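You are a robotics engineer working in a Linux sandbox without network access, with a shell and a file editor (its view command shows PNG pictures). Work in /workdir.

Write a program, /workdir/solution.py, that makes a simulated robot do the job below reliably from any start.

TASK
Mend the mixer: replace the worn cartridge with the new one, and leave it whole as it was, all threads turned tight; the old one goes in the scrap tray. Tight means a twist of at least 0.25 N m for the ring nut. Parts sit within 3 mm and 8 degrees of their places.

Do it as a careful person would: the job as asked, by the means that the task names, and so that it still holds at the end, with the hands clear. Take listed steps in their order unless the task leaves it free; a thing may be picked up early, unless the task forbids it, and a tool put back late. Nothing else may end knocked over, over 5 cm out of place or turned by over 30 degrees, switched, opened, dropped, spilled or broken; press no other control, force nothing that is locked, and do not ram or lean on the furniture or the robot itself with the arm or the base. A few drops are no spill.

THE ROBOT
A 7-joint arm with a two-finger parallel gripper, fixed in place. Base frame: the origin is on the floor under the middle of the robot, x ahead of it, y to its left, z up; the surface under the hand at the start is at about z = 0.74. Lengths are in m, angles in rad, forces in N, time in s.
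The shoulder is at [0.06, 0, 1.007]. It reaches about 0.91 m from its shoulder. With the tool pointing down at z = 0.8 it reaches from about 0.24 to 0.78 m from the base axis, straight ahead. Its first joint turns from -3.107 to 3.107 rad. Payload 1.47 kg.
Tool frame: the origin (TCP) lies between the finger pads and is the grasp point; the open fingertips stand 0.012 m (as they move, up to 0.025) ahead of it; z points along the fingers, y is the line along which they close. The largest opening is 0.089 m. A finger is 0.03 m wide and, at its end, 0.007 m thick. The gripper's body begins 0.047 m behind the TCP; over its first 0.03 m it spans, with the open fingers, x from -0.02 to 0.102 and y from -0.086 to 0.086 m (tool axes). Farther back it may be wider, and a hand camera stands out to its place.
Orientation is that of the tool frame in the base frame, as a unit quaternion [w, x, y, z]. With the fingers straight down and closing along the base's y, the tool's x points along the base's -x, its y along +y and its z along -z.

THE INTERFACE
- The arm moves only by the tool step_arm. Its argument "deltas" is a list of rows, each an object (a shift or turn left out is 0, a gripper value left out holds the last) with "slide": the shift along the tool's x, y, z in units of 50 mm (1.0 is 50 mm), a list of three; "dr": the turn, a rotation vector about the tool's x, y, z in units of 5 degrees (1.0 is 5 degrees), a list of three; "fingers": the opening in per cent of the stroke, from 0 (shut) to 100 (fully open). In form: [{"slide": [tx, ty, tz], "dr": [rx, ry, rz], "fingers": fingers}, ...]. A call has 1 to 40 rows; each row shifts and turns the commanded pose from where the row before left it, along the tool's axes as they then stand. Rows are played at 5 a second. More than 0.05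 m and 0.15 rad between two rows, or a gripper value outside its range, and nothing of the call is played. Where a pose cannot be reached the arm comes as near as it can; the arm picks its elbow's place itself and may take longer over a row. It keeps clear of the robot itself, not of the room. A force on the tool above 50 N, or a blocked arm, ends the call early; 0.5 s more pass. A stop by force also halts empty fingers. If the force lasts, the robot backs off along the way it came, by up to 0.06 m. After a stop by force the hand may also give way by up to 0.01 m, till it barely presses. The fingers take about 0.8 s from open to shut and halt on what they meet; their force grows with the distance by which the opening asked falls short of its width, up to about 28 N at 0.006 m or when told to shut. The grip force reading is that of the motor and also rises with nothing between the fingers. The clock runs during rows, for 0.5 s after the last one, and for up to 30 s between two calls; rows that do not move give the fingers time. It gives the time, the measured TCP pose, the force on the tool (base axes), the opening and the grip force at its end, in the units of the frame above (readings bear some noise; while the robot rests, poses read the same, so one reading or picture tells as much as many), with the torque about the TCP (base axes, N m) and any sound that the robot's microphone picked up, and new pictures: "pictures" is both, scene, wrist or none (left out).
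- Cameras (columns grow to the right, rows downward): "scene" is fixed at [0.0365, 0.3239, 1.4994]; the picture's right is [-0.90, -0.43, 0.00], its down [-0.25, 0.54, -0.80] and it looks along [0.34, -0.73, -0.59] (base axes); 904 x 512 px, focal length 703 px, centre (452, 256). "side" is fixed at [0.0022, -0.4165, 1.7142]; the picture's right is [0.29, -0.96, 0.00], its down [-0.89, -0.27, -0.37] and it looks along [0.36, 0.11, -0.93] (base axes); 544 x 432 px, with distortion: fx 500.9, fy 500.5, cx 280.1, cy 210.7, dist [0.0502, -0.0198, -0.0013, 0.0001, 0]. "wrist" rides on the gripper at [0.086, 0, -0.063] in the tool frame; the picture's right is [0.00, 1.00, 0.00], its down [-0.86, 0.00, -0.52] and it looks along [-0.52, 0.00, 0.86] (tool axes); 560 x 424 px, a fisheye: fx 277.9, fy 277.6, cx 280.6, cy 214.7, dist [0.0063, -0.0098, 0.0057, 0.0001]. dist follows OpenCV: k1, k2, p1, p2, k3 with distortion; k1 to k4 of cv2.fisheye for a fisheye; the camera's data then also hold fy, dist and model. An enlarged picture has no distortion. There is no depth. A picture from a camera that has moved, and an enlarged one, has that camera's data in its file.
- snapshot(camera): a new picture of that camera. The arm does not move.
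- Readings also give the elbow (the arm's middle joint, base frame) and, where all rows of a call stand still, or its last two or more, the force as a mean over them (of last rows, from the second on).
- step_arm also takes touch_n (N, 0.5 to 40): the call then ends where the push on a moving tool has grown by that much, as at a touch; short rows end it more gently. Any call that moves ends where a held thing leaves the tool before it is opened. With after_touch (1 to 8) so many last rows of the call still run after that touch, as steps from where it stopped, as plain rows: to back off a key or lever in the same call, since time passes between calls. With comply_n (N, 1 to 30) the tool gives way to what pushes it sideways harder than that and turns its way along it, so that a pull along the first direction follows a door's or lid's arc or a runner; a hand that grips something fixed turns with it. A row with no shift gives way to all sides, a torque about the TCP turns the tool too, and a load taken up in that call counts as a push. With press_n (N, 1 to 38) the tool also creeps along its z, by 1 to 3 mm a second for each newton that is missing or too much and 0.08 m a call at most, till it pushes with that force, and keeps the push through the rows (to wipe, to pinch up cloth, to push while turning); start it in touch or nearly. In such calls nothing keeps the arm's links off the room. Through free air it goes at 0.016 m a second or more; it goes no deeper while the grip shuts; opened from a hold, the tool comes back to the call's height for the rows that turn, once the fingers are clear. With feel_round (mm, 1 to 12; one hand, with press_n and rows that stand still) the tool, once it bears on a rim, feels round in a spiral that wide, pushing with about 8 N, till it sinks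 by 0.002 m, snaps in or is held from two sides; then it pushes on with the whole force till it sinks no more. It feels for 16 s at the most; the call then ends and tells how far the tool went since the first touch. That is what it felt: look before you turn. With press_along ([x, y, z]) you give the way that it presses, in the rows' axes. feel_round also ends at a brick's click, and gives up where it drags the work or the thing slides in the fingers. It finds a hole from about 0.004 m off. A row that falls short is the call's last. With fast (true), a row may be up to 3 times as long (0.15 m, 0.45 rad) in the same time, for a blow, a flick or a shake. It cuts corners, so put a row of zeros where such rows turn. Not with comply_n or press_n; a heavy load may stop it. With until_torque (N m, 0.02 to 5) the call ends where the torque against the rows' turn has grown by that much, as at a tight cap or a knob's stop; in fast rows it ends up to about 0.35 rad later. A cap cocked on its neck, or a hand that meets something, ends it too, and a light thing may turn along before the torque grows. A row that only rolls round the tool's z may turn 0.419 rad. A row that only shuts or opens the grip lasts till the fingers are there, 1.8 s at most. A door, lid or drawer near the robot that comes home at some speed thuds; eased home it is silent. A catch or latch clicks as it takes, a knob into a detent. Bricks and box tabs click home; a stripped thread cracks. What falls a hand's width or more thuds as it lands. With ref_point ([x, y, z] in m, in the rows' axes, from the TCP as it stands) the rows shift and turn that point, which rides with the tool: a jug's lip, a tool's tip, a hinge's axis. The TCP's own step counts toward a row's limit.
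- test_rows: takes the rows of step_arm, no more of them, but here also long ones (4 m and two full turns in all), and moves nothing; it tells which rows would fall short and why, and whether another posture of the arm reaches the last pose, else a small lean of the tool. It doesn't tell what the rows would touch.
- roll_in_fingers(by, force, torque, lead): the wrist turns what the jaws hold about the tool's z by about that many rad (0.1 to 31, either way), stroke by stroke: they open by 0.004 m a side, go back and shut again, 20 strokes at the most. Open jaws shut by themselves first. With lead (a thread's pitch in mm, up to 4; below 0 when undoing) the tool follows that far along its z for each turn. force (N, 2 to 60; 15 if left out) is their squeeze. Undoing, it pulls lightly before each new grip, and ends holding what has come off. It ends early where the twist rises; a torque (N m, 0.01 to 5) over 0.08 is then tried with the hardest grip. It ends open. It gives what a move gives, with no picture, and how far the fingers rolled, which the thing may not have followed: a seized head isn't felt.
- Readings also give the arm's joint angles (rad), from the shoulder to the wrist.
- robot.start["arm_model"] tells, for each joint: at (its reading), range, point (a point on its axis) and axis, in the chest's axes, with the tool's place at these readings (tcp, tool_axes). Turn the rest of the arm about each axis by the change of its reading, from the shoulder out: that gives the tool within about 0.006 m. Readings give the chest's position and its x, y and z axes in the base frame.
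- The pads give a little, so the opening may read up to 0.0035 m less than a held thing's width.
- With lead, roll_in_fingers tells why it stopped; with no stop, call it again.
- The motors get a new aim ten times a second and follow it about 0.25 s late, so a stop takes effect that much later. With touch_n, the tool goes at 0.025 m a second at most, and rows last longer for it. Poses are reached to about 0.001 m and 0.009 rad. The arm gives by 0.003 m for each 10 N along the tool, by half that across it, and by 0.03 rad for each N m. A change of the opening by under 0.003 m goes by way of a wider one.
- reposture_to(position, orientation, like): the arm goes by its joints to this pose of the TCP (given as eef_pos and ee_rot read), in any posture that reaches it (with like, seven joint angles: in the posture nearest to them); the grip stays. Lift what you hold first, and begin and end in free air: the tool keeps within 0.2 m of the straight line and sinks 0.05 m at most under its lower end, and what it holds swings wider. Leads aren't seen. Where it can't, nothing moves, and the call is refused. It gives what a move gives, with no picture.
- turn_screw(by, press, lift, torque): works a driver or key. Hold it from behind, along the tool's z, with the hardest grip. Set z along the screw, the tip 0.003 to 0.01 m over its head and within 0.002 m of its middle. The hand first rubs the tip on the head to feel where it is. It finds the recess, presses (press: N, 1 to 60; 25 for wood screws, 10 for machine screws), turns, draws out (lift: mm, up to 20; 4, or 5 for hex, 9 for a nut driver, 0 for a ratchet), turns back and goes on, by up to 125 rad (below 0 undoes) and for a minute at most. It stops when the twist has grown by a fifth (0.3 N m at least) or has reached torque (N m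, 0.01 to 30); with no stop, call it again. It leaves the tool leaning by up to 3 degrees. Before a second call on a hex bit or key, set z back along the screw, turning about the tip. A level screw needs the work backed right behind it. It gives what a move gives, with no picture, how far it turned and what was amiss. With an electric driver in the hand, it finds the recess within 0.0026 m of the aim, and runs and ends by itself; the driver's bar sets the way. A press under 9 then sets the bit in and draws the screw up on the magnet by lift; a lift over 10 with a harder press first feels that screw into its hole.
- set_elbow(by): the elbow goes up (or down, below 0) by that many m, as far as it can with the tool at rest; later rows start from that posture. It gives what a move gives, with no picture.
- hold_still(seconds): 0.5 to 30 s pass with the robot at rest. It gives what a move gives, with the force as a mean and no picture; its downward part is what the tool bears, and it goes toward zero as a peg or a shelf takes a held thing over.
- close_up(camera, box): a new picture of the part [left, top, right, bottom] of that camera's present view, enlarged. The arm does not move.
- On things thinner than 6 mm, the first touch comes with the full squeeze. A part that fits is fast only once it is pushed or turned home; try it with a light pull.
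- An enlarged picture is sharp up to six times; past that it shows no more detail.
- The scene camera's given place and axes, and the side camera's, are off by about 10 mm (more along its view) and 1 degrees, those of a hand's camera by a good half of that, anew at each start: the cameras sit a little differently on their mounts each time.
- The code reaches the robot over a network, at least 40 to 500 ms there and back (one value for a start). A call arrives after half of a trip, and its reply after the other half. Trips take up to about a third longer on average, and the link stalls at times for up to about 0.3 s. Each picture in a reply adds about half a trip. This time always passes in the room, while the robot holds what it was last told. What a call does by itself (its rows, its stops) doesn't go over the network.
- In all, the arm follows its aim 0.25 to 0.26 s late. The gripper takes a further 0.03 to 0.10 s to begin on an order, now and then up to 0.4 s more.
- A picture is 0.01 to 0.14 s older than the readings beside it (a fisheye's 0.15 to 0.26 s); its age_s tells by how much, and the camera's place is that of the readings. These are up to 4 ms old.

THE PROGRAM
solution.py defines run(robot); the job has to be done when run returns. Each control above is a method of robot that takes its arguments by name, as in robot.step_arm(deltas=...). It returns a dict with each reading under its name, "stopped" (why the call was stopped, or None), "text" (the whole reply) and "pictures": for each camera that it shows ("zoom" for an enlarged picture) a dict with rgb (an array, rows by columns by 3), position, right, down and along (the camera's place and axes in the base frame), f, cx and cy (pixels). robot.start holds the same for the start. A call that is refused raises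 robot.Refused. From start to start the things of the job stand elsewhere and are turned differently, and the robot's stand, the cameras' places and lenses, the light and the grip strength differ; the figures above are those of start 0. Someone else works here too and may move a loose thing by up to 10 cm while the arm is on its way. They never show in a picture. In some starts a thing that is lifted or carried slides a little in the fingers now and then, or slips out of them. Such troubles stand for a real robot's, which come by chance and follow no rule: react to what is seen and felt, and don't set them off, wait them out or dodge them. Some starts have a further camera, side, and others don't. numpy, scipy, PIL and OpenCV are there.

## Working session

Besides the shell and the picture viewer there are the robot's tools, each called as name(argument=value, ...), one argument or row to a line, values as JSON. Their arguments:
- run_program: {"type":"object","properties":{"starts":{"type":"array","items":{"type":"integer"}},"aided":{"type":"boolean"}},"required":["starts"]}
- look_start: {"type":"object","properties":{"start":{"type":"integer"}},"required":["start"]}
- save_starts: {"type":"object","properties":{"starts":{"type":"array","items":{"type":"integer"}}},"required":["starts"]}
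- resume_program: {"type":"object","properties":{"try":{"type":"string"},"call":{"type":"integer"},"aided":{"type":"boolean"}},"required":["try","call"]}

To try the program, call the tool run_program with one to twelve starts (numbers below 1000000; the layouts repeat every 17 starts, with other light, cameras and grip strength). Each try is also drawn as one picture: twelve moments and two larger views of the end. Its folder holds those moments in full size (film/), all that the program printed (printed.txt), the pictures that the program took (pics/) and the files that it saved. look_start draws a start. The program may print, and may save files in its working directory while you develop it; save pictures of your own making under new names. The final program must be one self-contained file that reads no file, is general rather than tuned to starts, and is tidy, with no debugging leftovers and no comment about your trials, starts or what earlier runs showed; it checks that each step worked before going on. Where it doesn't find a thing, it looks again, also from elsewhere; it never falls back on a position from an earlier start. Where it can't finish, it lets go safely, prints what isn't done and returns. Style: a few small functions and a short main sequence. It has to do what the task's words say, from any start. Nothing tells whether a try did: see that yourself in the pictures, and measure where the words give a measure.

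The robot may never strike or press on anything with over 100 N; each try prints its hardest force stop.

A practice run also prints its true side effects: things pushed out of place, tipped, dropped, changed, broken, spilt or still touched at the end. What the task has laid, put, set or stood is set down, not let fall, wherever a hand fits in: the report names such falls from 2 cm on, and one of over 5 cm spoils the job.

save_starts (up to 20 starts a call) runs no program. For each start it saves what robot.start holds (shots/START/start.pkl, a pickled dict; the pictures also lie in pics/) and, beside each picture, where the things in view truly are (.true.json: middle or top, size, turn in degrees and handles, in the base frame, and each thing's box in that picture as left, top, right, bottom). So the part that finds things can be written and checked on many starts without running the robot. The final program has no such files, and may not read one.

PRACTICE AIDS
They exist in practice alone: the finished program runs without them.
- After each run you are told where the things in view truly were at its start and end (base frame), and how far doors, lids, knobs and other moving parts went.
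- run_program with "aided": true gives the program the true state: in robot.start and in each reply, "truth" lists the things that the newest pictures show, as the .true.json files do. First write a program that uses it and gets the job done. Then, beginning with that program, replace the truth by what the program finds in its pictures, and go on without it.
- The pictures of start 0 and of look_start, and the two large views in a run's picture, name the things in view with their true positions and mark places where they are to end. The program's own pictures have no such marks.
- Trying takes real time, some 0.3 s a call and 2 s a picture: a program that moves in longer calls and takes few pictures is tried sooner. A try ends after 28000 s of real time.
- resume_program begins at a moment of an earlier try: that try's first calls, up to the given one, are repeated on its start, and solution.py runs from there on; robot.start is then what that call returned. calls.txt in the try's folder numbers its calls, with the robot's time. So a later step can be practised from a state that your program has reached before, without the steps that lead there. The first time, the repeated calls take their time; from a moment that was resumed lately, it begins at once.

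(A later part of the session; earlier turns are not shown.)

```bash
cd /workdir && cat dev/evall.py && diff -r src src_059; cat dev/build.sh
```

```text
# re-score the close looks of logged runs with the present code
import sys, re
exec(open('/workdir/dev/evfall.py').read().split('PAT =')[0])
P = {'mixer handle': DOTS, 'dome cover': DOME_TOP, 'ring nut': NUT_TOP, 'new cartridge': NEW_BODY, 'scrap': TRAY_RIM, 'worn cartridge': WORN_BODY}
def one(run):
    files = {i['n']: f for i, f in pics(run)}; out = []
    for l in open(f'/workdir/runs/{run}/log.txt'):
        m = re.match(r'FIND (\d+) (.*) reach (0.110|0.015|0.012) (\S+) \[(.*)\]', l)
        if m and m[2] in P:
            p = np.array(m[5].split(), float); f = load(files[int(m[1])], run).find(P[m[2]], p, 0.008, leeway=0.9)
            out.append((m[2], m[3], float(m[4]), float(f.score), apart(f.place, p) * 1000))
    return out
if __name__ == '__main__':
    runs = [os.path.basename(r) for a in sys.argv[1:] for r in sorted(glob.glob(f'/workdir/runs/{a}_*'))]
    with ProcessPoolExecutor(2) as ex: R = sum(ex.map(one, runs), [])
    for k in sorted({r[:2] for r in R}):
        a = np.array([r[2:] for r in R if r[:2] == k]); print(k, len(a), 'old min/med', a[:, 0].min(), np.median(a[:, 0]), 'new %.2f %.2f' % (a[:, 1].min(), np.median(a[:, 1])), 'worst drop %.2f' % (a[:, 0] - a[:, 1]).max(), 'shift max %.1f' % a[:, 2].max())
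diff -r src/b_vision.py src_059/b_vision.py
42c42
<                     Outline("brass gleam", 0.017, 0.024)]], 0.0012, 0, 0.52)
---
>                     Outline("brass gleam", 0.017, 0.024)]], 0.0012, 0, 0.6)
108,109c108
<         shares = np.minimum(self.rgb / white, 255 / white.max())  # burnt-out highlights stay white
<         r, g, b = np.log(shares + 0.03).astype(np.float32).transpose(2, 0, 1)
---
>         r, g, b = np.log(self.rgb / white + 0.03).astype(np.float32).transpose(2, 0, 1)
134,135c133
<         """Where a pattern is, sought first roughly and then finely; None if it is not there.
<         Leeway is the share by which it may fall short of its least score."""
---
>         """Where a pattern is, sought first roughly and then finely; None if it is not there."""
diff -r src/d_bench.py src_059/d_bench.py
274c274
< def find_on_mat(bench, view, pattern, near, reach, leeway=0):
---
> def find_on_mat(bench, view, pattern, near, reach):
276c276
<     found = view.find(pattern, near, reach, lambda places: bench.on_mat(places, 0.1), leeway)
---
>     found = view.find(pattern, near, reach, lambda places: bench.on_mat(places, 0.1))
diff -r src/e_job.py src_059/e_job.py
102c102
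<         found = find_on_mat(bench, view, part.pattern, known.place, 0.015, leeway=0.35)
---
>         found = find_on_mat(bench, view, part.pattern, known.place, 0.015)
232c232
<         if not self.eye.look(place + 0.03 * UP, 0.07).find(WORN_BODY, place + 0.004 * UP, 0.012, leeway=0.25):
---
>         if not self.eye.look(place + 0.03 * UP, 0.07).find(WORN_BODY, place + 0.004 * UP, 0.012):
#!/bin/bash
cd /workdir; cat src/[a-e]_*.py > clean.py
if [ "$1" = final ]; then cp clean.py solution.py; else cat clean.py dev/harness.py $1 > solution.py; fi
python3 -c "import runpy;runpy.run_path('clean.py')" && python3 -m pyflakes clean.py 2>/dev/null; wc -l clean.py
```

```bash
cd /workdir && cat src/a_head.py src/b_vision.py
```

```text
"""Replace the cartridge of a mixer tap.

Handle, dome and ring nut come off and are parked on the mat, the worn cartridge goes
into the scrap tray, the new one goes in, and the parts go back on in reverse order.
Lengths are in m and angles in rad; a yaw is the heading of a thing's (or the tool's) x.
"""
import re
from collections import namedtuple
from itertools import chain, product

import cv2
import numpy as np
from scipy.optimize import least_squares
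from scipy.spatial.transform import Rotation

UP = np.array([0.0, 0.0, 1.0])
TRIES = 6


class Setback(Exception):
    """Something did not work; the step may be tried again."""


def wrap(angle, period=2 * np.pi):
    return (angle + period / 2) % period - period / 2


def heading(yaw):
    return np.array([np.cos(yaw), np.sin(yaw), 0.0])


def turn(vector):
    return Rotation.from_rotvec(vector).as_matrix()


def apart(a, b):
    """Distance on the table's plane."""
    return np.linalg.norm((np.asarray(a) - b)[..., :2], axis=-1)


# ---------------------------------------------------------------- pictures

ANY = (-9, 9)
COLOURS = {  # bounds on the logarithms of red / blue, green / the other two, and brightness
    "mat": ((-0.46, -0.16), (0.005, 0.13), (-1.5, -0.2)),
    "wood": ((0.28, 0.95), (-0.16, 0.19), ANY),
    "brass": ((0.7, 9), (0.2, 9), (-1.0, 9)),
    "gleam": ((0.15, 9), (0.065, 9), (-0.1, 9)),  # brass that mirrors a lamp
    "warm": ((0.25, 9), (-0.16, 9), ANY),  # brass or brown, in any light
    "red": ((0.17, 9), (-9, -0.09), ANY),
    "blue": ((-9, -0.45), (-9, 0.06), ANY),
    "indigo": ((-9, -0.15), (-9, -0.035), ANY),
    "silver": ((-0.13, 0.2), (-0.06, 0.06), (-0.6, 9)),
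}
SOFTNESS = (0.025, 0.01, 0.08)
MAT_RGB = np.array([0.42, 0.51, 0.56])  # as a share of white

# An outline is a level box with rounded corners (a circle by default) that has its colours
# inside, or with sign -1 outside.
Outline = namedtuple("Outline", "colours height radius box offset sign", defaults=((0, 0), (0, 0), 1))
Found = namedtuple("Found", "score place yaw posture", defaults=[None])


class Pattern:
    """A thing's outlines in each of its postures, the width of the cells in which it is sought,
    and the turn after which it looks the same (0 if it is round)."""

    def __init__(self, postures, cell, period, least_score, yaw_steps=24):
        self.postures, self.cell, self.period = postures, cell, period
        self.least_score, self.yaw_steps = least_score, yaw_steps
        self.outlines = [outline for posture in postures for outline in posture]
        self.size = max(np.hypot(*np.add(o.box, np.abs(o.offset))) + o.radius for o in self.outlines)


BOARD = Pattern([[Outline("wood", 0.012, 0.047), Outline("mat", 0.012, 0.052, sign=-1)]], 0.008, 0, 0.36)
DOT_HEIGHT = 0.0276
DOTS = Pattern([[Outline("red", DOT_HEIGHT, 0.0017, offset=(0, 0.004)),
                 Outline("indigo", DOT_HEIGHT, 0.0017, offset=(0, -0.004))]], 0.0008, 2 * np.pi, 0.55)
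DOME_TOP = Pattern([[Outline("silver", 0.0295, 0.014, sign=-1),
                     Outline("silver", 0.023, 0.0255)]], 0.0012, 0, 0.42)
NUT_TOP = Pattern([[Outline("brass gleam", 0.017, 0.013, sign=-1),
                    Outline("brass gleam", 0.017, 0.024)]], 0.0012, 0, 0.52)
NEW_BODY = Pattern([[Outline("blue", 0.002, 0.0175), Outline("silver", 0.040, 0.012),
                     Outline("silver", 0.057, 0.012)]], 0.0012, 0, 0.3)
WORN_BODY = Pattern([[Outline("wood", 0.002, 0.0175), Outline("wood", 0.040, 0.0175)]], 0.0012, 0, 0.42)
TRAY_RIM = Pattern([[Outline("red", 0.028, 0.01, box=(0.035, 0.045))]], 0.002, np.pi, 0.4)

# Toppled parts. One that lies on its side has its top along x.
LEVER_LEFT, LEVER_RIGHT = ((Outline("silver", 0.036, 0.003, box=(0.0105, 0.013)),
                            Outline("silver", 0.023, 0.0025, box=(0, 0.016), offset=(0.007, side * 0.038)),
                            Outline("silver", 0.016, 0.0025, box=(0, 0.016), offset=(0.007, side * 0.070)))
                           for side in (1, -1))
LEVER_DOWN = Outline("silver", 0.029, 0.0185), Outline("silver", 0.005, 0.008, box=(0, 0.026), offset=(0, 0.055))
THREAD_UP = Outline("warm", 0.017, 0.024), Outline("warm", 0.003, 0.013, sign=-1)
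NEW_DOWN, WORN_DOWN = ((Outline(body, 0.02, 0.002, box=(0.018, 0.0155)),
                        Outline(stem, 0.02, 0.002, box=(0.015, 0.007), offset=(0.038, 0)))
                       for body, stem in (("blue", "silver"), ("warm", "warm")))
HANDLE_FALLEN = Pattern([LEVER_LEFT, LEVER_RIGHT, LEVER_DOWN], 0.002, 2 * np.pi, 0.5, yaw_steps=90)
NUT_FALLEN = Pattern([THREAD_UP], 0.0012, 0, 0.35)
NEW_FALLEN = Pattern([NEW_DOWN], 0.002, 2 * np.pi, 0.35, yaw_steps=60)
WORN_FALLEN = Pattern([WORN_DOWN], 0.002, 2 * np.pi, 0.42, yaw_steps=60)


def grid(centre, half, cell):
    """A level square of points round a centre; its rows go along y, its columns along x."""
    n = int(np.ceil(half / cell))
    x, y = np.meshgrid(*[np.arange(-n, n + 1) * cell] * 2)
    return centre + np.dstack([x, y, np.zeros_like(x)])


def project(camera, points):
    """The pixels at which a camera shows points of the base frame."""
    x, y, z = ((points - camera["position"]) @ camera[axis] for axis in ("right", "down", "along"))
    k = camera.get("dist")
    if camera.get("model") == "fisheye":
        r = np.hypot(x, y) + 1e-9
        angle = np.arctan2(r, z)
        scale = angle * np.polyval([*k[3::-1], 1], angle ** 2) / r
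    else:
        scale = 1 / np.maximum(z, 1e-3)
        if k is not None:
            scale = scale * np.polyval([k[1], k[0], 1], np.minimum((x * x + y * y) * scale ** 2, 1))
    return np.stack([camera["cx"] + camera["f"] * x * scale,
                     camera["cy"] + camera.get("fy", camera["f"]) * y * scale], -1)


def resample(camera, image, points):
    """An image's values at a 2-d array of points; NaN where they lie outside of it."""
    pixels = (project(camera, points) - 0.5).astype(np.float32)
    return cv2.remap(image, pixels, None, cv2.INTER_LINEAR, borderValue=(np.nan,) * 3)


def brightest_white(rgb):
    """The colour of the picture's brightest fifth, which is taken to be white."""
    pixels = rgb[::3, ::3].reshape(-1, 3).astype(float)
    pixels = pixels[pixels.max(1) < 250]
    level = pixels.min(1)
    return np.median(pixels[level >= np.percentile(level, 80)], 0)


class View:
    """A picture with its colours balanced."""

    def __init__(self, camera, white=None):
        self.camera = camera
        self.rgb = cv2.GaussianBlur(camera["rgb"].astype(np.float32), (0, 0), 0.8)
        white = brightest_white(camera["rgb"]) if white is None else white
        shares = np.minimum(self.rgb / white, 255 / white.max())  # burnt-out highlights stay white
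        r, g, b = np.log(shares + 0.03).astype(np.float32).transpose(2, 0, 1)
        self.tones = np.dstack([r - b, g - (r + b) / 2, (r + g + b) / 3])

    def shows(self, colours, points):
        """How well each point has one of the named colours, from 0 to 1; 0 outside the picture."""
        tones = resample(self.camera, self.tones, points)[:, :, None]
        low, high = np.moveaxis([COLOURS[name] for name in colours.split()], -1, 0)
        inside = (np.minimum(tones - low, high - tones) / SOFTNESS).min(-1).max(-1)
        return np.nan_to_num(0.5 + 0.5 * np.tanh(inside / 2)).astype(np.float32)

    def match(self, pattern, near, reach, cell, soft, yaws, allowed):
        """The best fit of a pattern whose foot stands level with near and within reach of it."""
        places, patch = grid(near, reach, cell), grid(np.zeros(3), pattern.size + 3 * soft, cell)
        half = (len(places) + len(patch) - 2.5) / 2 * cell
        plans = {o: self.shows(o.colours, grid(near + o.height * UP, half, cell)) for o in pattern.outlines}
        best, mask = Found(0, near, 0), allowed(places)
        for posture, yaw in product(pattern.postures, yaws):
            local = (patch @ turn(yaw * UP))[..., :2]
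            fits = [cv2.matchTemplate(plans[o], edge_filter(o, local, soft), cv2.TM_CCORR) for o in posture]
            scores = mask * np.prod(np.maximum(fits, 0), 0) ** (1 / len(fits))
            if scores.max() > best.score:
                best = Found(scores.max(), places.reshape(-1, 3)[scores.argmax()], yaw, posture)
        return best

    def find(self, pattern, near, reach, allowed=lambda places: 1, leeway=0):
        """Where a pattern is, sought first roughly and then finely; None if it is not there.
        Leeway is the share by which it may fall short of its least score."""
        cell, steps = pattern.cell, pattern.yaw_steps
        yaws = np.arange(steps) * pattern.period / steps if pattern.period else [0]
        rough = self.match(pattern, near, reach, cell, 1.5 * cell, yaws, allowed)
        if rough.score < (1 - leeway) * pattern.least_score:
            return None
        yaws = rough.yaw + np.linspace(-1, 1, 1000 // steps) * pattern.period / steps if pattern.period else [0]
        fine = self.match(pattern, rough.place, 2 * cell, cell / 8, cell, yaws, allowed)
        return fine._replace(score=rough.score)


def box_distance(points, half):
    """Signed distance of 2-d points from the edge of a box round the origin."""
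    beyond = np.abs(points) - half
    return np.linalg.norm(np.maximum(beyond, 0), axis=-1) + np.minimum(beyond.max(-1), 0)


def edge_filter(outline, points, soft):
    """Weights that give the mean just inside an outline less the mean just outside it."""
    depth = outline.sign * (outline.radius - box_distance(points - outline.offset, outline.box)) / soft
    weights = depth * np.exp(-depth ** 2 / 2)
    inner, outer = np.maximum(weights, 0), np.maximum(-weights, 0)
    return (inner / inner.sum() - outer / outer.sum()).astype(np.float32)


def cartridge_yaw(view, foot):
    """The heading of the two white marks on the new cartridge's shoulder; None if none shows."""
    angles = np.radians(np.arange(360))
    ring = np.array([[foot + r * heading(a) + 0.040 * UP for a in angles] for r in (0.0140, 0.0148, 0.0156)])
    blue = view.shows("blue", ring).mean(0)
    blue = np.mean([np.roll(blue, shift) for shift in range(-4, 5)], 0)
    marks = np.maximum(np.minimum(np.roll(blue, 12), np.roll(blue, -12)) - blue, 0).reshape(2, 180).sum(0)
    weights = marks * (np.abs(wrap(angles[:180] - angles[marks.argmax()], np.pi)) < 0.15)
    return np.angle(weights @ np.exp(2j * angles[:180])) / 2 if marks.max() > 0.2 else None
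```

```bash
cd /workdir && cat src/c_arm.py src/d_bench.py
```

```text
# ---------------------------------------------------------------- the arm and its camera

SHOULDER = np.array([0.06, 0.0, 0.0])
FULL_OPENING = 0.0889
ROLL_LIMIT = 2.7
EASY_REACH, REACH = 0.685, 0.713  # with the tool pointing down: high over the mat, and just over it


def down(yaw, lean=0.0):
    """The orientation of the tool pointing down, or leaning so that its camera side rises."""
    return turn(yaw * UP) @ turn([0, -lean, 0]) @ np.diag([1.0, -1.0, -1.0])


def yaw_of(rot):
    return np.arctan2(rot[1, 0] + rot[0, 1], rot[0, 0] - rot[1, 1])


def bearing(place):
    """The heading of a place from the shoulder."""
    return np.arctan2(place[..., 1], place[..., 0] - SHOULDER[0])


def roll_at(place, yaw):
    """The angle of the last joint with the elbow up and the tool pointing down."""
    return wrap(bearing(place) - yaw)


def tip_length(opening):
    """How far the fingertips stand ahead of the TCP."""
    return np.sqrt(0.055 ** 2 - (opening / 2 - 0.009) ** 2) - 0.030


def row(start, end):
    """The row of step_arm that leads from one pose to another."""
    (pos, rot), (to_pos, to_rot) = start, end
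    return {"slide": (rot.T @ (to_pos - pos) / 0.05).tolist(),
            "dr": (Rotation.from_matrix(rot.T @ to_rot).as_rotvec(degrees=True) / 5).tolist()}


class Arm:
    """Moves in the base frame, with the tool pointing down unless a lean is set."""

    def __init__(self, robot):
        self.robot, self.now = robot, robot.start
        self.aim = self.pos, self.rot  # estimate of the pose that the robot was last told
        self.grip, self.lean = None, 0.0
        self.snapped = False  # whether the latest snap or pop heard was a snap

    @property
    def pos(self):
        return np.array(self.now["eef_pos"])

    @property
    def rot(self):
        return Rotation.from_quat(np.roll(self.now["ee_rot"], -1)).as_matrix()

    @property
    def yaw(self):
        return yaw_of(self.aim[1])

    def reachable(self, pos):
        """The point itself, or the highest one below it that the tool can reach."""
        level = self.robot.start["chest position"][2] - 0.247
        room = np.sqrt(max(0.644 ** 2 - (apart(pos, SHOULDER) - 0.076) ** 2, 0.05 ** 2))
        return np.array([pos[0], pos[1], min(pos[2], level + room)])

    def play(self, rows, **options):
        """Play rows; tells whether they ran to their end."""
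        for first in range(0, len(rows), 40):
            self.now = self.robot.step_arm(deltas=rows[first:first + 40], **options)
            for sound in re.findall("snap|pop", str(self.now.get("heard"))):
                self.snapped = sound == "snap"
            if self.now["stopped"]:
                break
        pos, rot = self.aim
        trust = 1 if self.now["stopped"] or "press_n" in options or np.linalg.norm(self.pos - pos) > 0.003 else 0.5
        self.aim = (pos + trust * (self.pos - pos),
                    rot @ turn(trust * Rotation.from_matrix(rot.T @ self.rot).as_rotvec()))
        if self.grip and self.now["opening"] < self.grip.part.width - 0.005:
            part, self.grip = self.grip.part, None
            raise Setback(f"the {part.name} slipped out of the fingers")
        return not self.now["stopped"]

    def move(self, pos, yaw=None, step=0.03, **options):
        """Move in a line, rolling the way that keeps the last joint in its range."""
        start, rot = self.aim
        yaw = self.yaw if yaw is None else yaw
        roll = self.now["joint angles"][6]
        roll += wrap(roll_at(start, self.yaw) - roll)
        swing = wrap(bearing(pos) - bearing(start)) + roll - roll_at(pos, yaw)
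        tilt = Rotation.from_matrix(rot @ down(self.yaw, self.lean).T).as_rotvec()
        count = int(max(np.linalg.norm(pos - start) / step, (abs(swing) + np.linalg.norm(tilt)) / 0.135)) + 1
        poses = [self.aim] + [(self.reachable(start + t * (pos - start)),
                               turn((1 - t) * tilt) @ down(self.yaw + t * swing, self.lean))
                              for t in np.arange(1, count + 1) / count]
        if max(np.linalg.norm(b[0] - a[0]) for a, b in zip(poses, poses[1:])) > 0.049 and step > 0.002:
            return self.move(pos, yaw, step / 2, **options)
        self.aim = poses[-1]
        return self.play([row(a, b) for a, b in zip(poses, poses[1:])], **options)

    def go(self, pos, yaw=None, step=None):
        """Move through free air, gently when carrying, and make sure of having arrived."""
        yaw = self.yaw if yaw is None else yaw
        step = step or (0.012 if self.grip else 0.03)
        for _ in range(3):
            if not self.move(pos, yaw, step) and "left the tool" not in self.now["stopped"]:
                break
            if np.linalg.norm(self.pos - self.reachable(pos)) < 0.007 and abs(wrap(yaw_of(self.rot) - yaw)) < 0.05:
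                return
        raise Setback(f"the hand did not get to {np.round(pos, 3)}")

    def settle(self, pos, yaw=None, within=0.0007):
        """Go to a pose and correct what is left of the error sideways."""
        yaw = self.yaw if yaw is None else yaw
        for _ in range(20):
            self.go(pos, yaw)
            if apart(self.pos, pos) < within:
                return

    def sink(self, pos, yaw=None):
        """Go down slowly to a pose, stopping at whatever is in the way."""
        for _ in range(3):
            self.move(pos, yaw, step=0.004, touch_n=7)
            if self.pos[2] < pos[2] + 0.003:
                return
        raise Setback("the hand met something on its way down")

    def level(self, z):
        """The point at a height over or under the tool."""
        return np.array([*self.aim[0][:2], z])

    def lower(self, z, force):
        """Go down until the tool bears on something with a force; False if it gets to z instead."""
        for _ in range(TRIES):
            self.move(self.level(z), step=0.002, touch_n=5)
            if self.pos[2] < z + 0.002:
                return False
            self.play([{}] * 6, press_n=force)
            if self.now["force"][2] > force / 2:
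                return True
        return False

    def spin(self, angle, rise=0.0, step=0.3, **options):
        """Roll the tool, clockwise as seen from above; tells whether it went all the way."""
        count = int(np.ceil(abs(angle) / step))
        pos, rot = self.aim
        self.aim = pos + rise * UP, rot @ turn(angle * UP)
        return self.play([row((pos, rot), (pos + rise / count * UP, rot @ turn(angle / count * UP)))] * count,
                         **options)

    def rock(self, middle, reaches):
        """Move to and fro along the tool's y; gives the middle between the places reached."""
        across, ends = heading(self.yaw + np.pi / 2), []
        for count, reach in enumerate(reaches):
            self.move(middle + (-1) ** count * reach * across, step=0.004)
            ends.append((self.pos - middle) @ across)
        self.move(middle)
        return middle + np.mean(ends) * across

    def fingers(self, opening):
        """Shut or open the fingers, which lets go of what they held; gives the opening reached."""
        self.grip = None
        self.play([{"fingers": min(100, 100 * opening / FULL_OPENING)}, {}, {}])
        return self.now["opening"]

    def raise_elbow(self):
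        """Bring the elbow back over the arm if it has swung aside, where it would cost reach."""
        if abs(self.now["joint angles"][2]) > 0.5:
            like = [float(bearing(self.pos)), 0.2, 0, 1.6, 0, 1.4, float(roll_at(self.pos, self.yaw))]
            try:
                self.now = self.robot.reposture_to(position=self.now["eef_pos"],
                                                   orientation=self.now["ee_rot"], like=like)
                self.aim = self.pos, self.rot
            except self.robot.Refused:
                pass


def corrected(camera, rot, error):
    """A hand camera's data with the error of its mount (shift and turn, tool axes) taken out."""
    twist = turn(rot @ error[3:])
    axes = {axis: twist @ camera[axis] for axis in ("right", "down", "along")}
    return dict(camera, position=camera["position"] + rot @ error[:3], **axes)


class Eye:
    """The wrist camera."""

    def __init__(self, arm):
        self.arm, self.white, self.error = arm, None, np.zeros(6)
        self.first = arm.now["pictures"]["wrist"], arm.pos, arm.rot

    def look(self, point=None, radius=None):
        """A new picture: the whole of it, or enlarged round a point."""
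        arm = self.arm
        arm.play([{}])
        if point is None:
            camera = arm.robot.snapshot(camera="wrist")["pictures"]["wrist"]
        else:
            camera = arm.robot.close_up(camera="wrist", box=self.box(point, radius))["pictures"]["zoom"]
        return View(corrected(camera, arm.rot, self.error), self.white)

    def box(self, point, radius):
        """The part of the present picture that shows the surroundings of a point."""
        camera, pos, rot = self.first
        point = pos + rot @ self.arm.rot.T @ (point - self.arm.pos)
        size = np.array(camera["rgb"].shape[1::-1])
        half = int(np.clip(camera["f"] * radius / np.linalg.norm(point - camera["position"]), 45, 160))
        centre = np.clip(project(camera, point).astype(int), half, size - half)
        return [*(centre - half).tolist(), *(centre + half).tolist()]

    def balance(self, view, mixer):
        """Take the colour balance from the mat round the mixer."""
        points = grid(mixer, 0.15, 0.005)
        colours = resample(view.camera, view.rgb, points)[apart(points, mixer) > 0.07]
        self.white = np.nanmedian(colours, 0) / MAT_RGB


# ---------------------------------------------------------------- the parts and the bench

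# width: between the fingers; hold: height of the fingertips over the part's foot when gripped;
# seat, rim: height of its foot over the table when fitted, and where it can first meet the mixer;
# top, probe: height at which fingertips of that opening meet the fitted part;
# flats: the turn between two ways of gripping it (0 if it is round).
Part = namedtuple("Part", "name pattern fallen width hold seat rim top probe flats radius height lever")
HANDLE = Part("handle", DOTS, HANDLE_FALLEN, 0.0375, 0.004, 0.120, 0.138, 0.1467, 0, np.pi, 0.019, 0.035, 0.072)
DOME = Part("dome", DOME_TOP, None, 0.0545, 0.003, 0.088, 0.106, 0.1167, 0.03, 0, 0.028, 0.029, 0)
NUT = Part("ring nut", NUT_TOP, NUT_FALLEN, 0.048, 0.003, 0.089, 0.106, 0.106, 0.03, 0, 0.024, 0.017, 0)
WORN = Part("worn cartridge", WORN_BODY, WORN_FALLEN, 0.0238, 0.0425, 0.063, 0.101, 0.138, 0, 0, 0.018, 0.075, 0)
NEW = Part("new cartridge", NEW_BODY, NEW_FALLEN, 0.009, 0.059, 0.063, 0.101, 0.138, 0, np.pi / 2, 0.018, 0.075, 0)

# A toppled part is carried with the tool at a twist to it, and stood up by quarter turns about its y,
# along which it has its girth. For each of the turns the fingertips go to a point (x, height) of it.
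Toppled = namedtuple("Toppled", "name width hold flats twist girth turns")
ON_ITS_SIDE = Toppled("toppled handle", 0.028, 0.006, np.pi, np.pi / 2, 0.0375, [(-0.017, 0.0165)])
ROLLED = Toppled("toppled cartridge", 0.035, 0.008, np.pi, 0, 0.035, [(0, 0.0145)])
TOPPLED = {LEVER_LEFT: ON_ITS_SIDE, LEVER_RIGHT: ON_ITS_SIDE, NEW_DOWN: ROLLED, WORN_DOWN: ROLLED,
           LEVER_DOWN: Toppled("toppled handle", 0.0375, 0.012, np.pi, np.pi / 2, 0.0375, [(-0.003, 0.0195)]),
           THREAD_UP: Toppled("toppled ring nut", 0.048, 0.003, 0, 0, 0.048, [(-0.006, 0.0095), (0.02, 0.02)])}

TABLE_GUESS = 0.74
BOARD_HALF = 0.05  # the mixer stands on a square board
TRAVEL_HEIGHT, SURVEY_HEIGHT = 0.22, 0.28  # of the TCP over the table
FINGER_PLAY = 0.018  # how much wider than a part the fingers open
SLIDE_ROOM = 0.016  # how far a part may have slid down in the fingers
LOW, WALL = 0.035, 9.0  # heights taken for unknown things on the mat and beside it
ALL_YAWS = np.arange(16) * np.pi / 8


def footprint(place, yaw, radius, length, top):
    """Points round a disc that is drawn out along a heading, each with the height of its top."""
    points = [place + along * heading(yaw) + radius * heading(angle)
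              for along in np.arange(0, length + 0.01, 0.012) for angle in ALL_YAWS]
    return np.array(points) * [1, 1, 0] + top * UP


def hand_boxes(part):
    """Fingers, knuckles and body of the hand at a part: underside, middle and half sizes of each."""
    half = (part.width + FINGER_PLAY) / 2
    return [(part.hold, (0, 0), (0.016, half + 0.02)),
            (part.hold + 0.03, (0, 0), (0.022, half + 0.04)),
            (part.hold + 0.066, (0.033, 0), (0.077, 0.086))]


def clearance(points, boxes, places, yaw):
    """At each place, the least distance of some boxes from the points that stand as high as they."""
    room = np.full(len(places), 1.0)
    for underside, middle, half in boxes:
        local = (points[points[:, 2] > underside] - places[:, None]) @ turn(yaw * UP)
        room = np.minimum(room, box_distance(local[..., :2] - middle, half).min(1, initial=1))
    return room


def beyond_hull(mask, sweep):
    """Signed distance of each cell, in cells, from the convex hull of a mask swept along a vector."""
    points, outside = cv2.findNonZero(mask.astype(np.uint8)), np.ones(mask.shape, np.uint8)
    cv2.fillConvexPoly(outside, cv2.convexHull(np.vstack([points, points + sweep]).astype(np.int32)), 0)
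    return cv2.distanceTransform(outside, cv2.DIST_L2, 5) - cv2.distanceTransform(1 - outside, cv2.DIST_L2, 5)


class Bench:
    """What stands where: the mixer, the mat, the tray and the parts on the mat."""

    def __init__(self, mixer, yaw, views):
        self.mixer, self.yaw = mixer, yaw
        self.away = heading(yaw + np.pi / 2) * np.sign(mixer @ heading(yaw + np.pi / 2))  # across the table
        self.tray, self.lying, self.failed_yaws = None, {}, []
        cells = grid(mixer, 0.42, 0.005)
        mat = np.max([view.shows("mat", cells) for view in views], 0) > 0.5
        mat = cv2.morphologyEx(cv2.medianBlur(mat.astype(np.uint8), 3), cv2.MORPH_OPEN, np.ones((3, 3)))
        labels = cv2.connectedComponents(mat, connectivity=4)[1]
        near = labels[(apart(cells, mixer) < 0.14) & (mat > 0)]
        if near.size < 500:
            raise Setback("the mat round the mixer was not seen")
        mat = (labels == np.bincount(near).argmax()) & (apart(cells, mixer) > 0.06)
        self.beyond = beyond_hull(mat, np.zeros(2)) * 0.005
        walls = np.abs(beyond_hull(mat, -len(mat) * self.away[:2]) * 0.005 - 0.034) < 0.007  # open toward the robot
        cells, mat, beyond, walls = (plan[::2, ::2] for plan in (cells, mat, self.beyond, walls))
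        self.spots, cells = cells[mat], cells * [1, 1, 0]
        self.obstacles = np.vstack([cells[~mat & (beyond < 0.012)] + LOW * UP, cells[walls] + WALL * UP,
                                    footprint(mixer, yaw, 0.028, 0, WORN.top),
                                    footprint(mixer, yaw, 0.013, 0.1, 0.1)])

    def on_mat(self, places, margin):
        """How far to trust finds at some places: less at the mat's edge, where the white table shows,
        and not at all on the mixer's board, out of reach, behind the mat, or more than a margin beside it."""
        index = np.rint((places - self.mixer) / 0.005).astype(int) + len(self.beyond) // 2
        index = np.clip(index, 0, len(self.beyond) - 1)
        beyond = self.beyond[index[..., 1], index[..., 0]]
        off_board = box_distance(((places - self.mixer) @ turn(self.yaw * UP))[..., :2], BOARD_HALF) > 0
        in_range = (apart(places, SHOULDER) < REACH) & (places @ self.away < (self.spots @ self.away).max())
        return np.interp(beyond, (-0.03, -0.01), (1, 0.85)) * (off_board & in_range & (beyond < margin))

    def neighbours(self, part):
        """The footprints of the other parts on the mat; the worn cartridge's place is kept from the start."""
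        return {other: footprint(found.place, found.yaw, other.radius, other.lever, other.height)
                for other, found in {WORN: self.tray, **self.lying}.items() if found and other is not part}

    def best_pose(self, part, boxes, places, yaws, costs=0):
        """The place and tool yaw, out of some, that leave most room, and that room."""
        points, poses = np.vstack([self.obstacles, *self.neighbours(part).values()]), []
        for yaw, cost in zip(yaws, np.broadcast_to(costs, (len(yaws), len(places)))):
            room = clearance(points, boxes, places, yaw)
            roll = np.maximum(np.abs(roll_at(places, yaw)), abs(roll_at(self.mixer, yaw)))
            failures = sum(np.cos(yaw - other) > 0.6 for other in self.failed_yaws)
            worth = np.minimum(room, 0.015) + 10 * np.minimum(room, 0) - cost - 0.02 * failures \
                - 0.001 * roll - 10 * (roll > ROLL_LIMIT)
            best = worth.argmax()
            poses.append((worth[best], places[best], yaw, room[best]))
        return max(poses, key=lambda pose: pose[0])[1:]

    def grip_pose(self, part, found):
        """Where to grip a part on the mat. The handle is gripped so that the wrist can fit it,
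        and a little askew only if there is no room otherwise."""
        twists, costs = np.arange(0, 6.2, part.flats) if part.flats else ALL_YAWS, 0
        if part is HANDLE:
            twists = np.add.outer(twists, (0, 0.3, -0.3)).ravel()
            twists = twists[np.abs(roll_at(self.mixer, self.yaw + twists)) < ROLL_LIMIT]
            costs = 0.06 * np.abs(np.sin(twists))[:, None]
        return self.best_pose(part, hand_boxes(part), found.place[None], found.yaw + twists, costs)[:2]

    def carrying_pose(self, found):
        """Where to grip a toppled part."""
        toppled = TOPPLED[found.posture]
        return self.grip_pose(toppled, found._replace(yaw=found.yaw + toppled.twist))

    def in_the_way(self, part):
        """The parts that the hand would meet even at the best grip of another."""
        place, yaw = self.grip_pose(part, self.lying[part])
        return [other for other, points in self.neighbours(part).items()
                if other is not WORN and clearance(points, hand_boxes(part), place[None], yaw)[0] < 0]

    def spot_costs(self, farthest):
        """Spots are better near the mixer, back from the table's edge, and well within reach."""
        reach, depth = apart(self.spots, SHOULDER), self.spots @ self.away
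        return 0.02 * apart(self.spots, self.mixer) + 0.2 * np.maximum(depth.min() + 0.11 - depth, 0) \
            + np.abs(reach - np.clip(reach, 0.33, farthest)) + 10 * (reach > EASY_REACH)

    def parking_boxes(self, grip):
        part = grip.part
        own = (0, (np.cos(grip.yaw) * part.lever / 2, 0), (part.radius + part.lever / 2, part.radius))
        return hand_boxes(part) + [own]

    def parking_pose(self, grip):
        """A free spot for the held part."""
        return self.best_pose(grip.part, self.parking_boxes(grip), self.spots, ALL_YAWS, self.spot_costs(0.66))[:2]

    def still_free(self, view, grip, place, yaw):
        """Whether a picture shows room at a parking spot; if it doesn't, the spot is given up."""
        cells = grid(place, 0.06 + grip.part.lever / 2, 0.005)
        tops = cells * [1, 1, 0] + LOW * UP
        taken = view.shows("blue red" if grip.part is HANDLE else "blue red brass gleam silver", cells) > 0.7
        taken = cv2.erode(taken.astype(np.uint8), np.ones((2, 2))) > 0
        free = clearance(tops[taken], self.parking_boxes(grip), place[None], yaw)[0] > -0.002
        self.spots = self.spots[free | (apart(self.spots, place) > 0.04)]
        return free

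    def turning_pose(self, posture):
        """A spot for a toppled part, with room for the hand to lean both ways."""
        boxes = [(0, (-0.02, 0), (0.045, 0.05)), (0.04, (0.065, 0), (0.075, 0.04)),
                 (0.04, (-0.09, 0), (0.08, 0.075)), (0.09, (-0.16, 0), (0.15, 0.055))]
        boxes += [(0, outline.offset, np.add(outline.box, outline.radius + 0.005)) for outline in posture]
        yaws = [yaw for yaw in ALL_YAWS if abs(roll_at(self.mixer, yaw)) > 1.2]
        too_far = np.array([apart(self.spots - 0.2 * heading(yaw), SHOULDER) > EASY_REACH for yaw in yaws])
        return self.best_pose(TOPPLED[posture], boxes, self.spots, yaws, self.spot_costs(0.55) + too_far)[:2]

    def tray_pose(self, tray):
        """Where to stand the worn cartridge in the tray."""
        shifts = grid(np.zeros(3), 1, 0.5).reshape(-1, 3) * [0.012, 0.022, 0]
        places = tray.place + shifts @ turn(-tray.yaw * UP)
        costs = 0.05 * apart(places, tray.place) + np.maximum(apart(places, SHOULDER) - 0.69, 0)
        return self.best_pose(WORN, hand_boxes(WORN), places, ALL_YAWS, costs)[:2]


def mixer_guesses(pictures):
    """Places where the cameras show a wooden board on the mat, the best agreed on first."""
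    centre = SHOULDER + TABLE_GUESS * UP
    finds = [View(camera).find(BOARD, centre, 0.75, lambda places: apart(places, centre) < 0.75)
             for camera in pictures]
    finds = [found for found in finds if found]
    finds.sort(key=lambda a: -a.score - sum(b.score for b in finds if apart(a.place, b.place) < 0.07))
    return [found.place for found in finds]


def find_mixer(arm, eye):
    """Bring the hand over the mixer and give its rough place."""
    pictures = list(arm.robot.start["pictures"].values())
    for direction in (0, 0.7, 1.4, -0.7, -1.4, None):
        for guess in mixer_guesses(pictures):
            arm.raise_elbow()
            arm.go(guess - 0.05 * heading(bearing(guess)) + (SURVEY_HEIGHT + 0.03) * UP, bearing(guess))
            view = eye.look()
            board = view.find(BOARD, guess, 0.1)
            if board:
                eye.balance(view, board.place)
                foot = board.place + HANDLE.seat * UP
                handle = eye.look(foot + DOT_HEIGHT * UP, 0.08).find(DOTS, foot, 0.06)
                if handle:
                    return handle.place - HANDLE.seat * UP
                eye.white = None
        if direction is not None:
            arm.go(SHOULDER + 0.36 * heading(direction) + (TABLE_GUESS + 0.38) * UP, direction)
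            pictures = [eye.look().camera, arm.robot.snapshot(camera="scene")["pictures"]["scene"]]
    raise Setback("the mixer was not found")


def dots_of(mixer, yaw):
    """The red and the blue dot of the fitted handle."""
    middle = mixer + (HANDLE.seat + DOT_HEIGHT) * UP
    return middle + np.outer([1, -1], 0.004 * heading(yaw + np.pi / 2))


def calibrate(sightings, guess, height_doubt):
    """The camera's error, and the mixer's place and yaw, that explain sightings of the dots."""
    def misses(x):
        dots, out = dots_of(x[6:9], x[9]), []
        for camera, rot, seen in sightings:
            scale = np.linalg.norm(dots[0] - camera["position"]) / camera["f"]
            out.append((project(corrected(camera, rot, x[:6]), dots) - project(camera, seen)) * scale)
        return np.r_[np.ravel(out) / 0.0002, x[:3] / 0.006, x[3:6] / 0.01, (x[8] - guess[2]) / height_doubt]

    red, blue = sightings[0][2]
    start = [*np.zeros(6), *guess, np.arctan2(*(red - blue)[1::-1]) - np.pi / 2]
    fit = least_squares(misses, start, loss="soft_l1", f_scale=2, x_scale=0.001)
    if np.median(np.abs(fit.fun)) > 2:
        raise Setback("the pictures of the handle do not agree")
    return fit.x[:6], fit.x[6:9], fit.x[9]


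def feel_top(arm, mixer, part, force=10, seconds=0):
    """Press the fingertips on the mixer; gives how much higher they stop than on a fitted part."""
    arm.fingers(part.probe)
    expected = mixer + (part.top + tip_length(part.probe)) * UP
    arm.settle(expected + 0.04 * UP)
    touched = arm.lower(expected[2] - 0.016, 10)
    excess = arm.pos[2] - expected[2]
    if touched and seconds:
        arm.play([{}] * 5 * seconds, press_n=force)
    arm.go(expected + 0.04 * UP, step=0.01)
    return excess if touched else -np.inf


def survey(arm, eye):
    """Find the mixer, calibrate the wrist camera on its handle, and map the mat."""
    eye.error, eye.white = np.zeros(6), None
    guess = find_mixer(arm, eye)
    arm.raise_elbow()
    sightings, wide = [], []
    for roll, height in [(roll, SURVEY_HEIGHT) for roll in (2.3, 0.8, -0.8, -2.3)] \
            + [(roll, TRAVEL_HEIGHT - 0.015) for roll in (-2.0, 0, 2.0)]:
        arm.go(guess + height * UP, bearing(guess) - roll)
        view = eye.look(dots_of(guess, 0)[0], 0.04)
        handle = view.find(DOTS, guess + HANDLE.seat * UP, 0.035)
        if handle:
            sightings.append((view.camera, arm.rot, dots_of(handle.place - HANDLE.seat * UP, handle.yaw)))
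        if height == SURVEY_HEIGHT:
            wide.append((eye.look().camera, arm.rot))
    if len(sightings) < 5:
        raise Setback("the handle was not seen from enough sides")
    _, mixer, _ = calibrate(sightings, guess, 0.01)
    excess = feel_top(arm, mixer, HANDLE)
    if np.isinf(excess):
        raise Setback("the handle was not felt")
    eye.error, mixer, yaw = calibrate(sightings, mixer + excess * UP, 0.0001)
    views = [View(corrected(camera, rot, eye.error), eye.white) for camera, rot in wide]
    bench = Bench(mixer, yaw, views)
    bench.tray = best_find(bench, views, TRAY_RIM)
    bench.lying[NEW] = best_find(bench, views, NEW_BODY)
    return bench


def find_on_mat(bench, view, pattern, near, reach, leeway=0):
    """A thing on or beside the mat, within reach of a place; None if a close picture doesn't show it."""
    found = view.find(pattern, near, reach, lambda places: bench.on_mat(places, 0.1), leeway)
    if found and pattern is NEW_BODY:
        yaw = cartridge_yaw(view, found.place)
        return None if yaw is None else found._replace(yaw=yaw)
    return found


def best_find(bench, views, pattern, margin=0.03):
    """The likeliest place of a thing on the mat in some wide pictures, or None."""
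    low, high = bench.spots.min(0), bench.spots.max(0)
    reach = (high - low).max() / 2 + margin
    finds = [view.find(pattern, (low + high) / 2, reach, lambda places: bench.on_mat(places, margin), leeway=0.25)
             for view in views]
    return max(filter(None, finds), key=lambda found: found.score, default=None)
```

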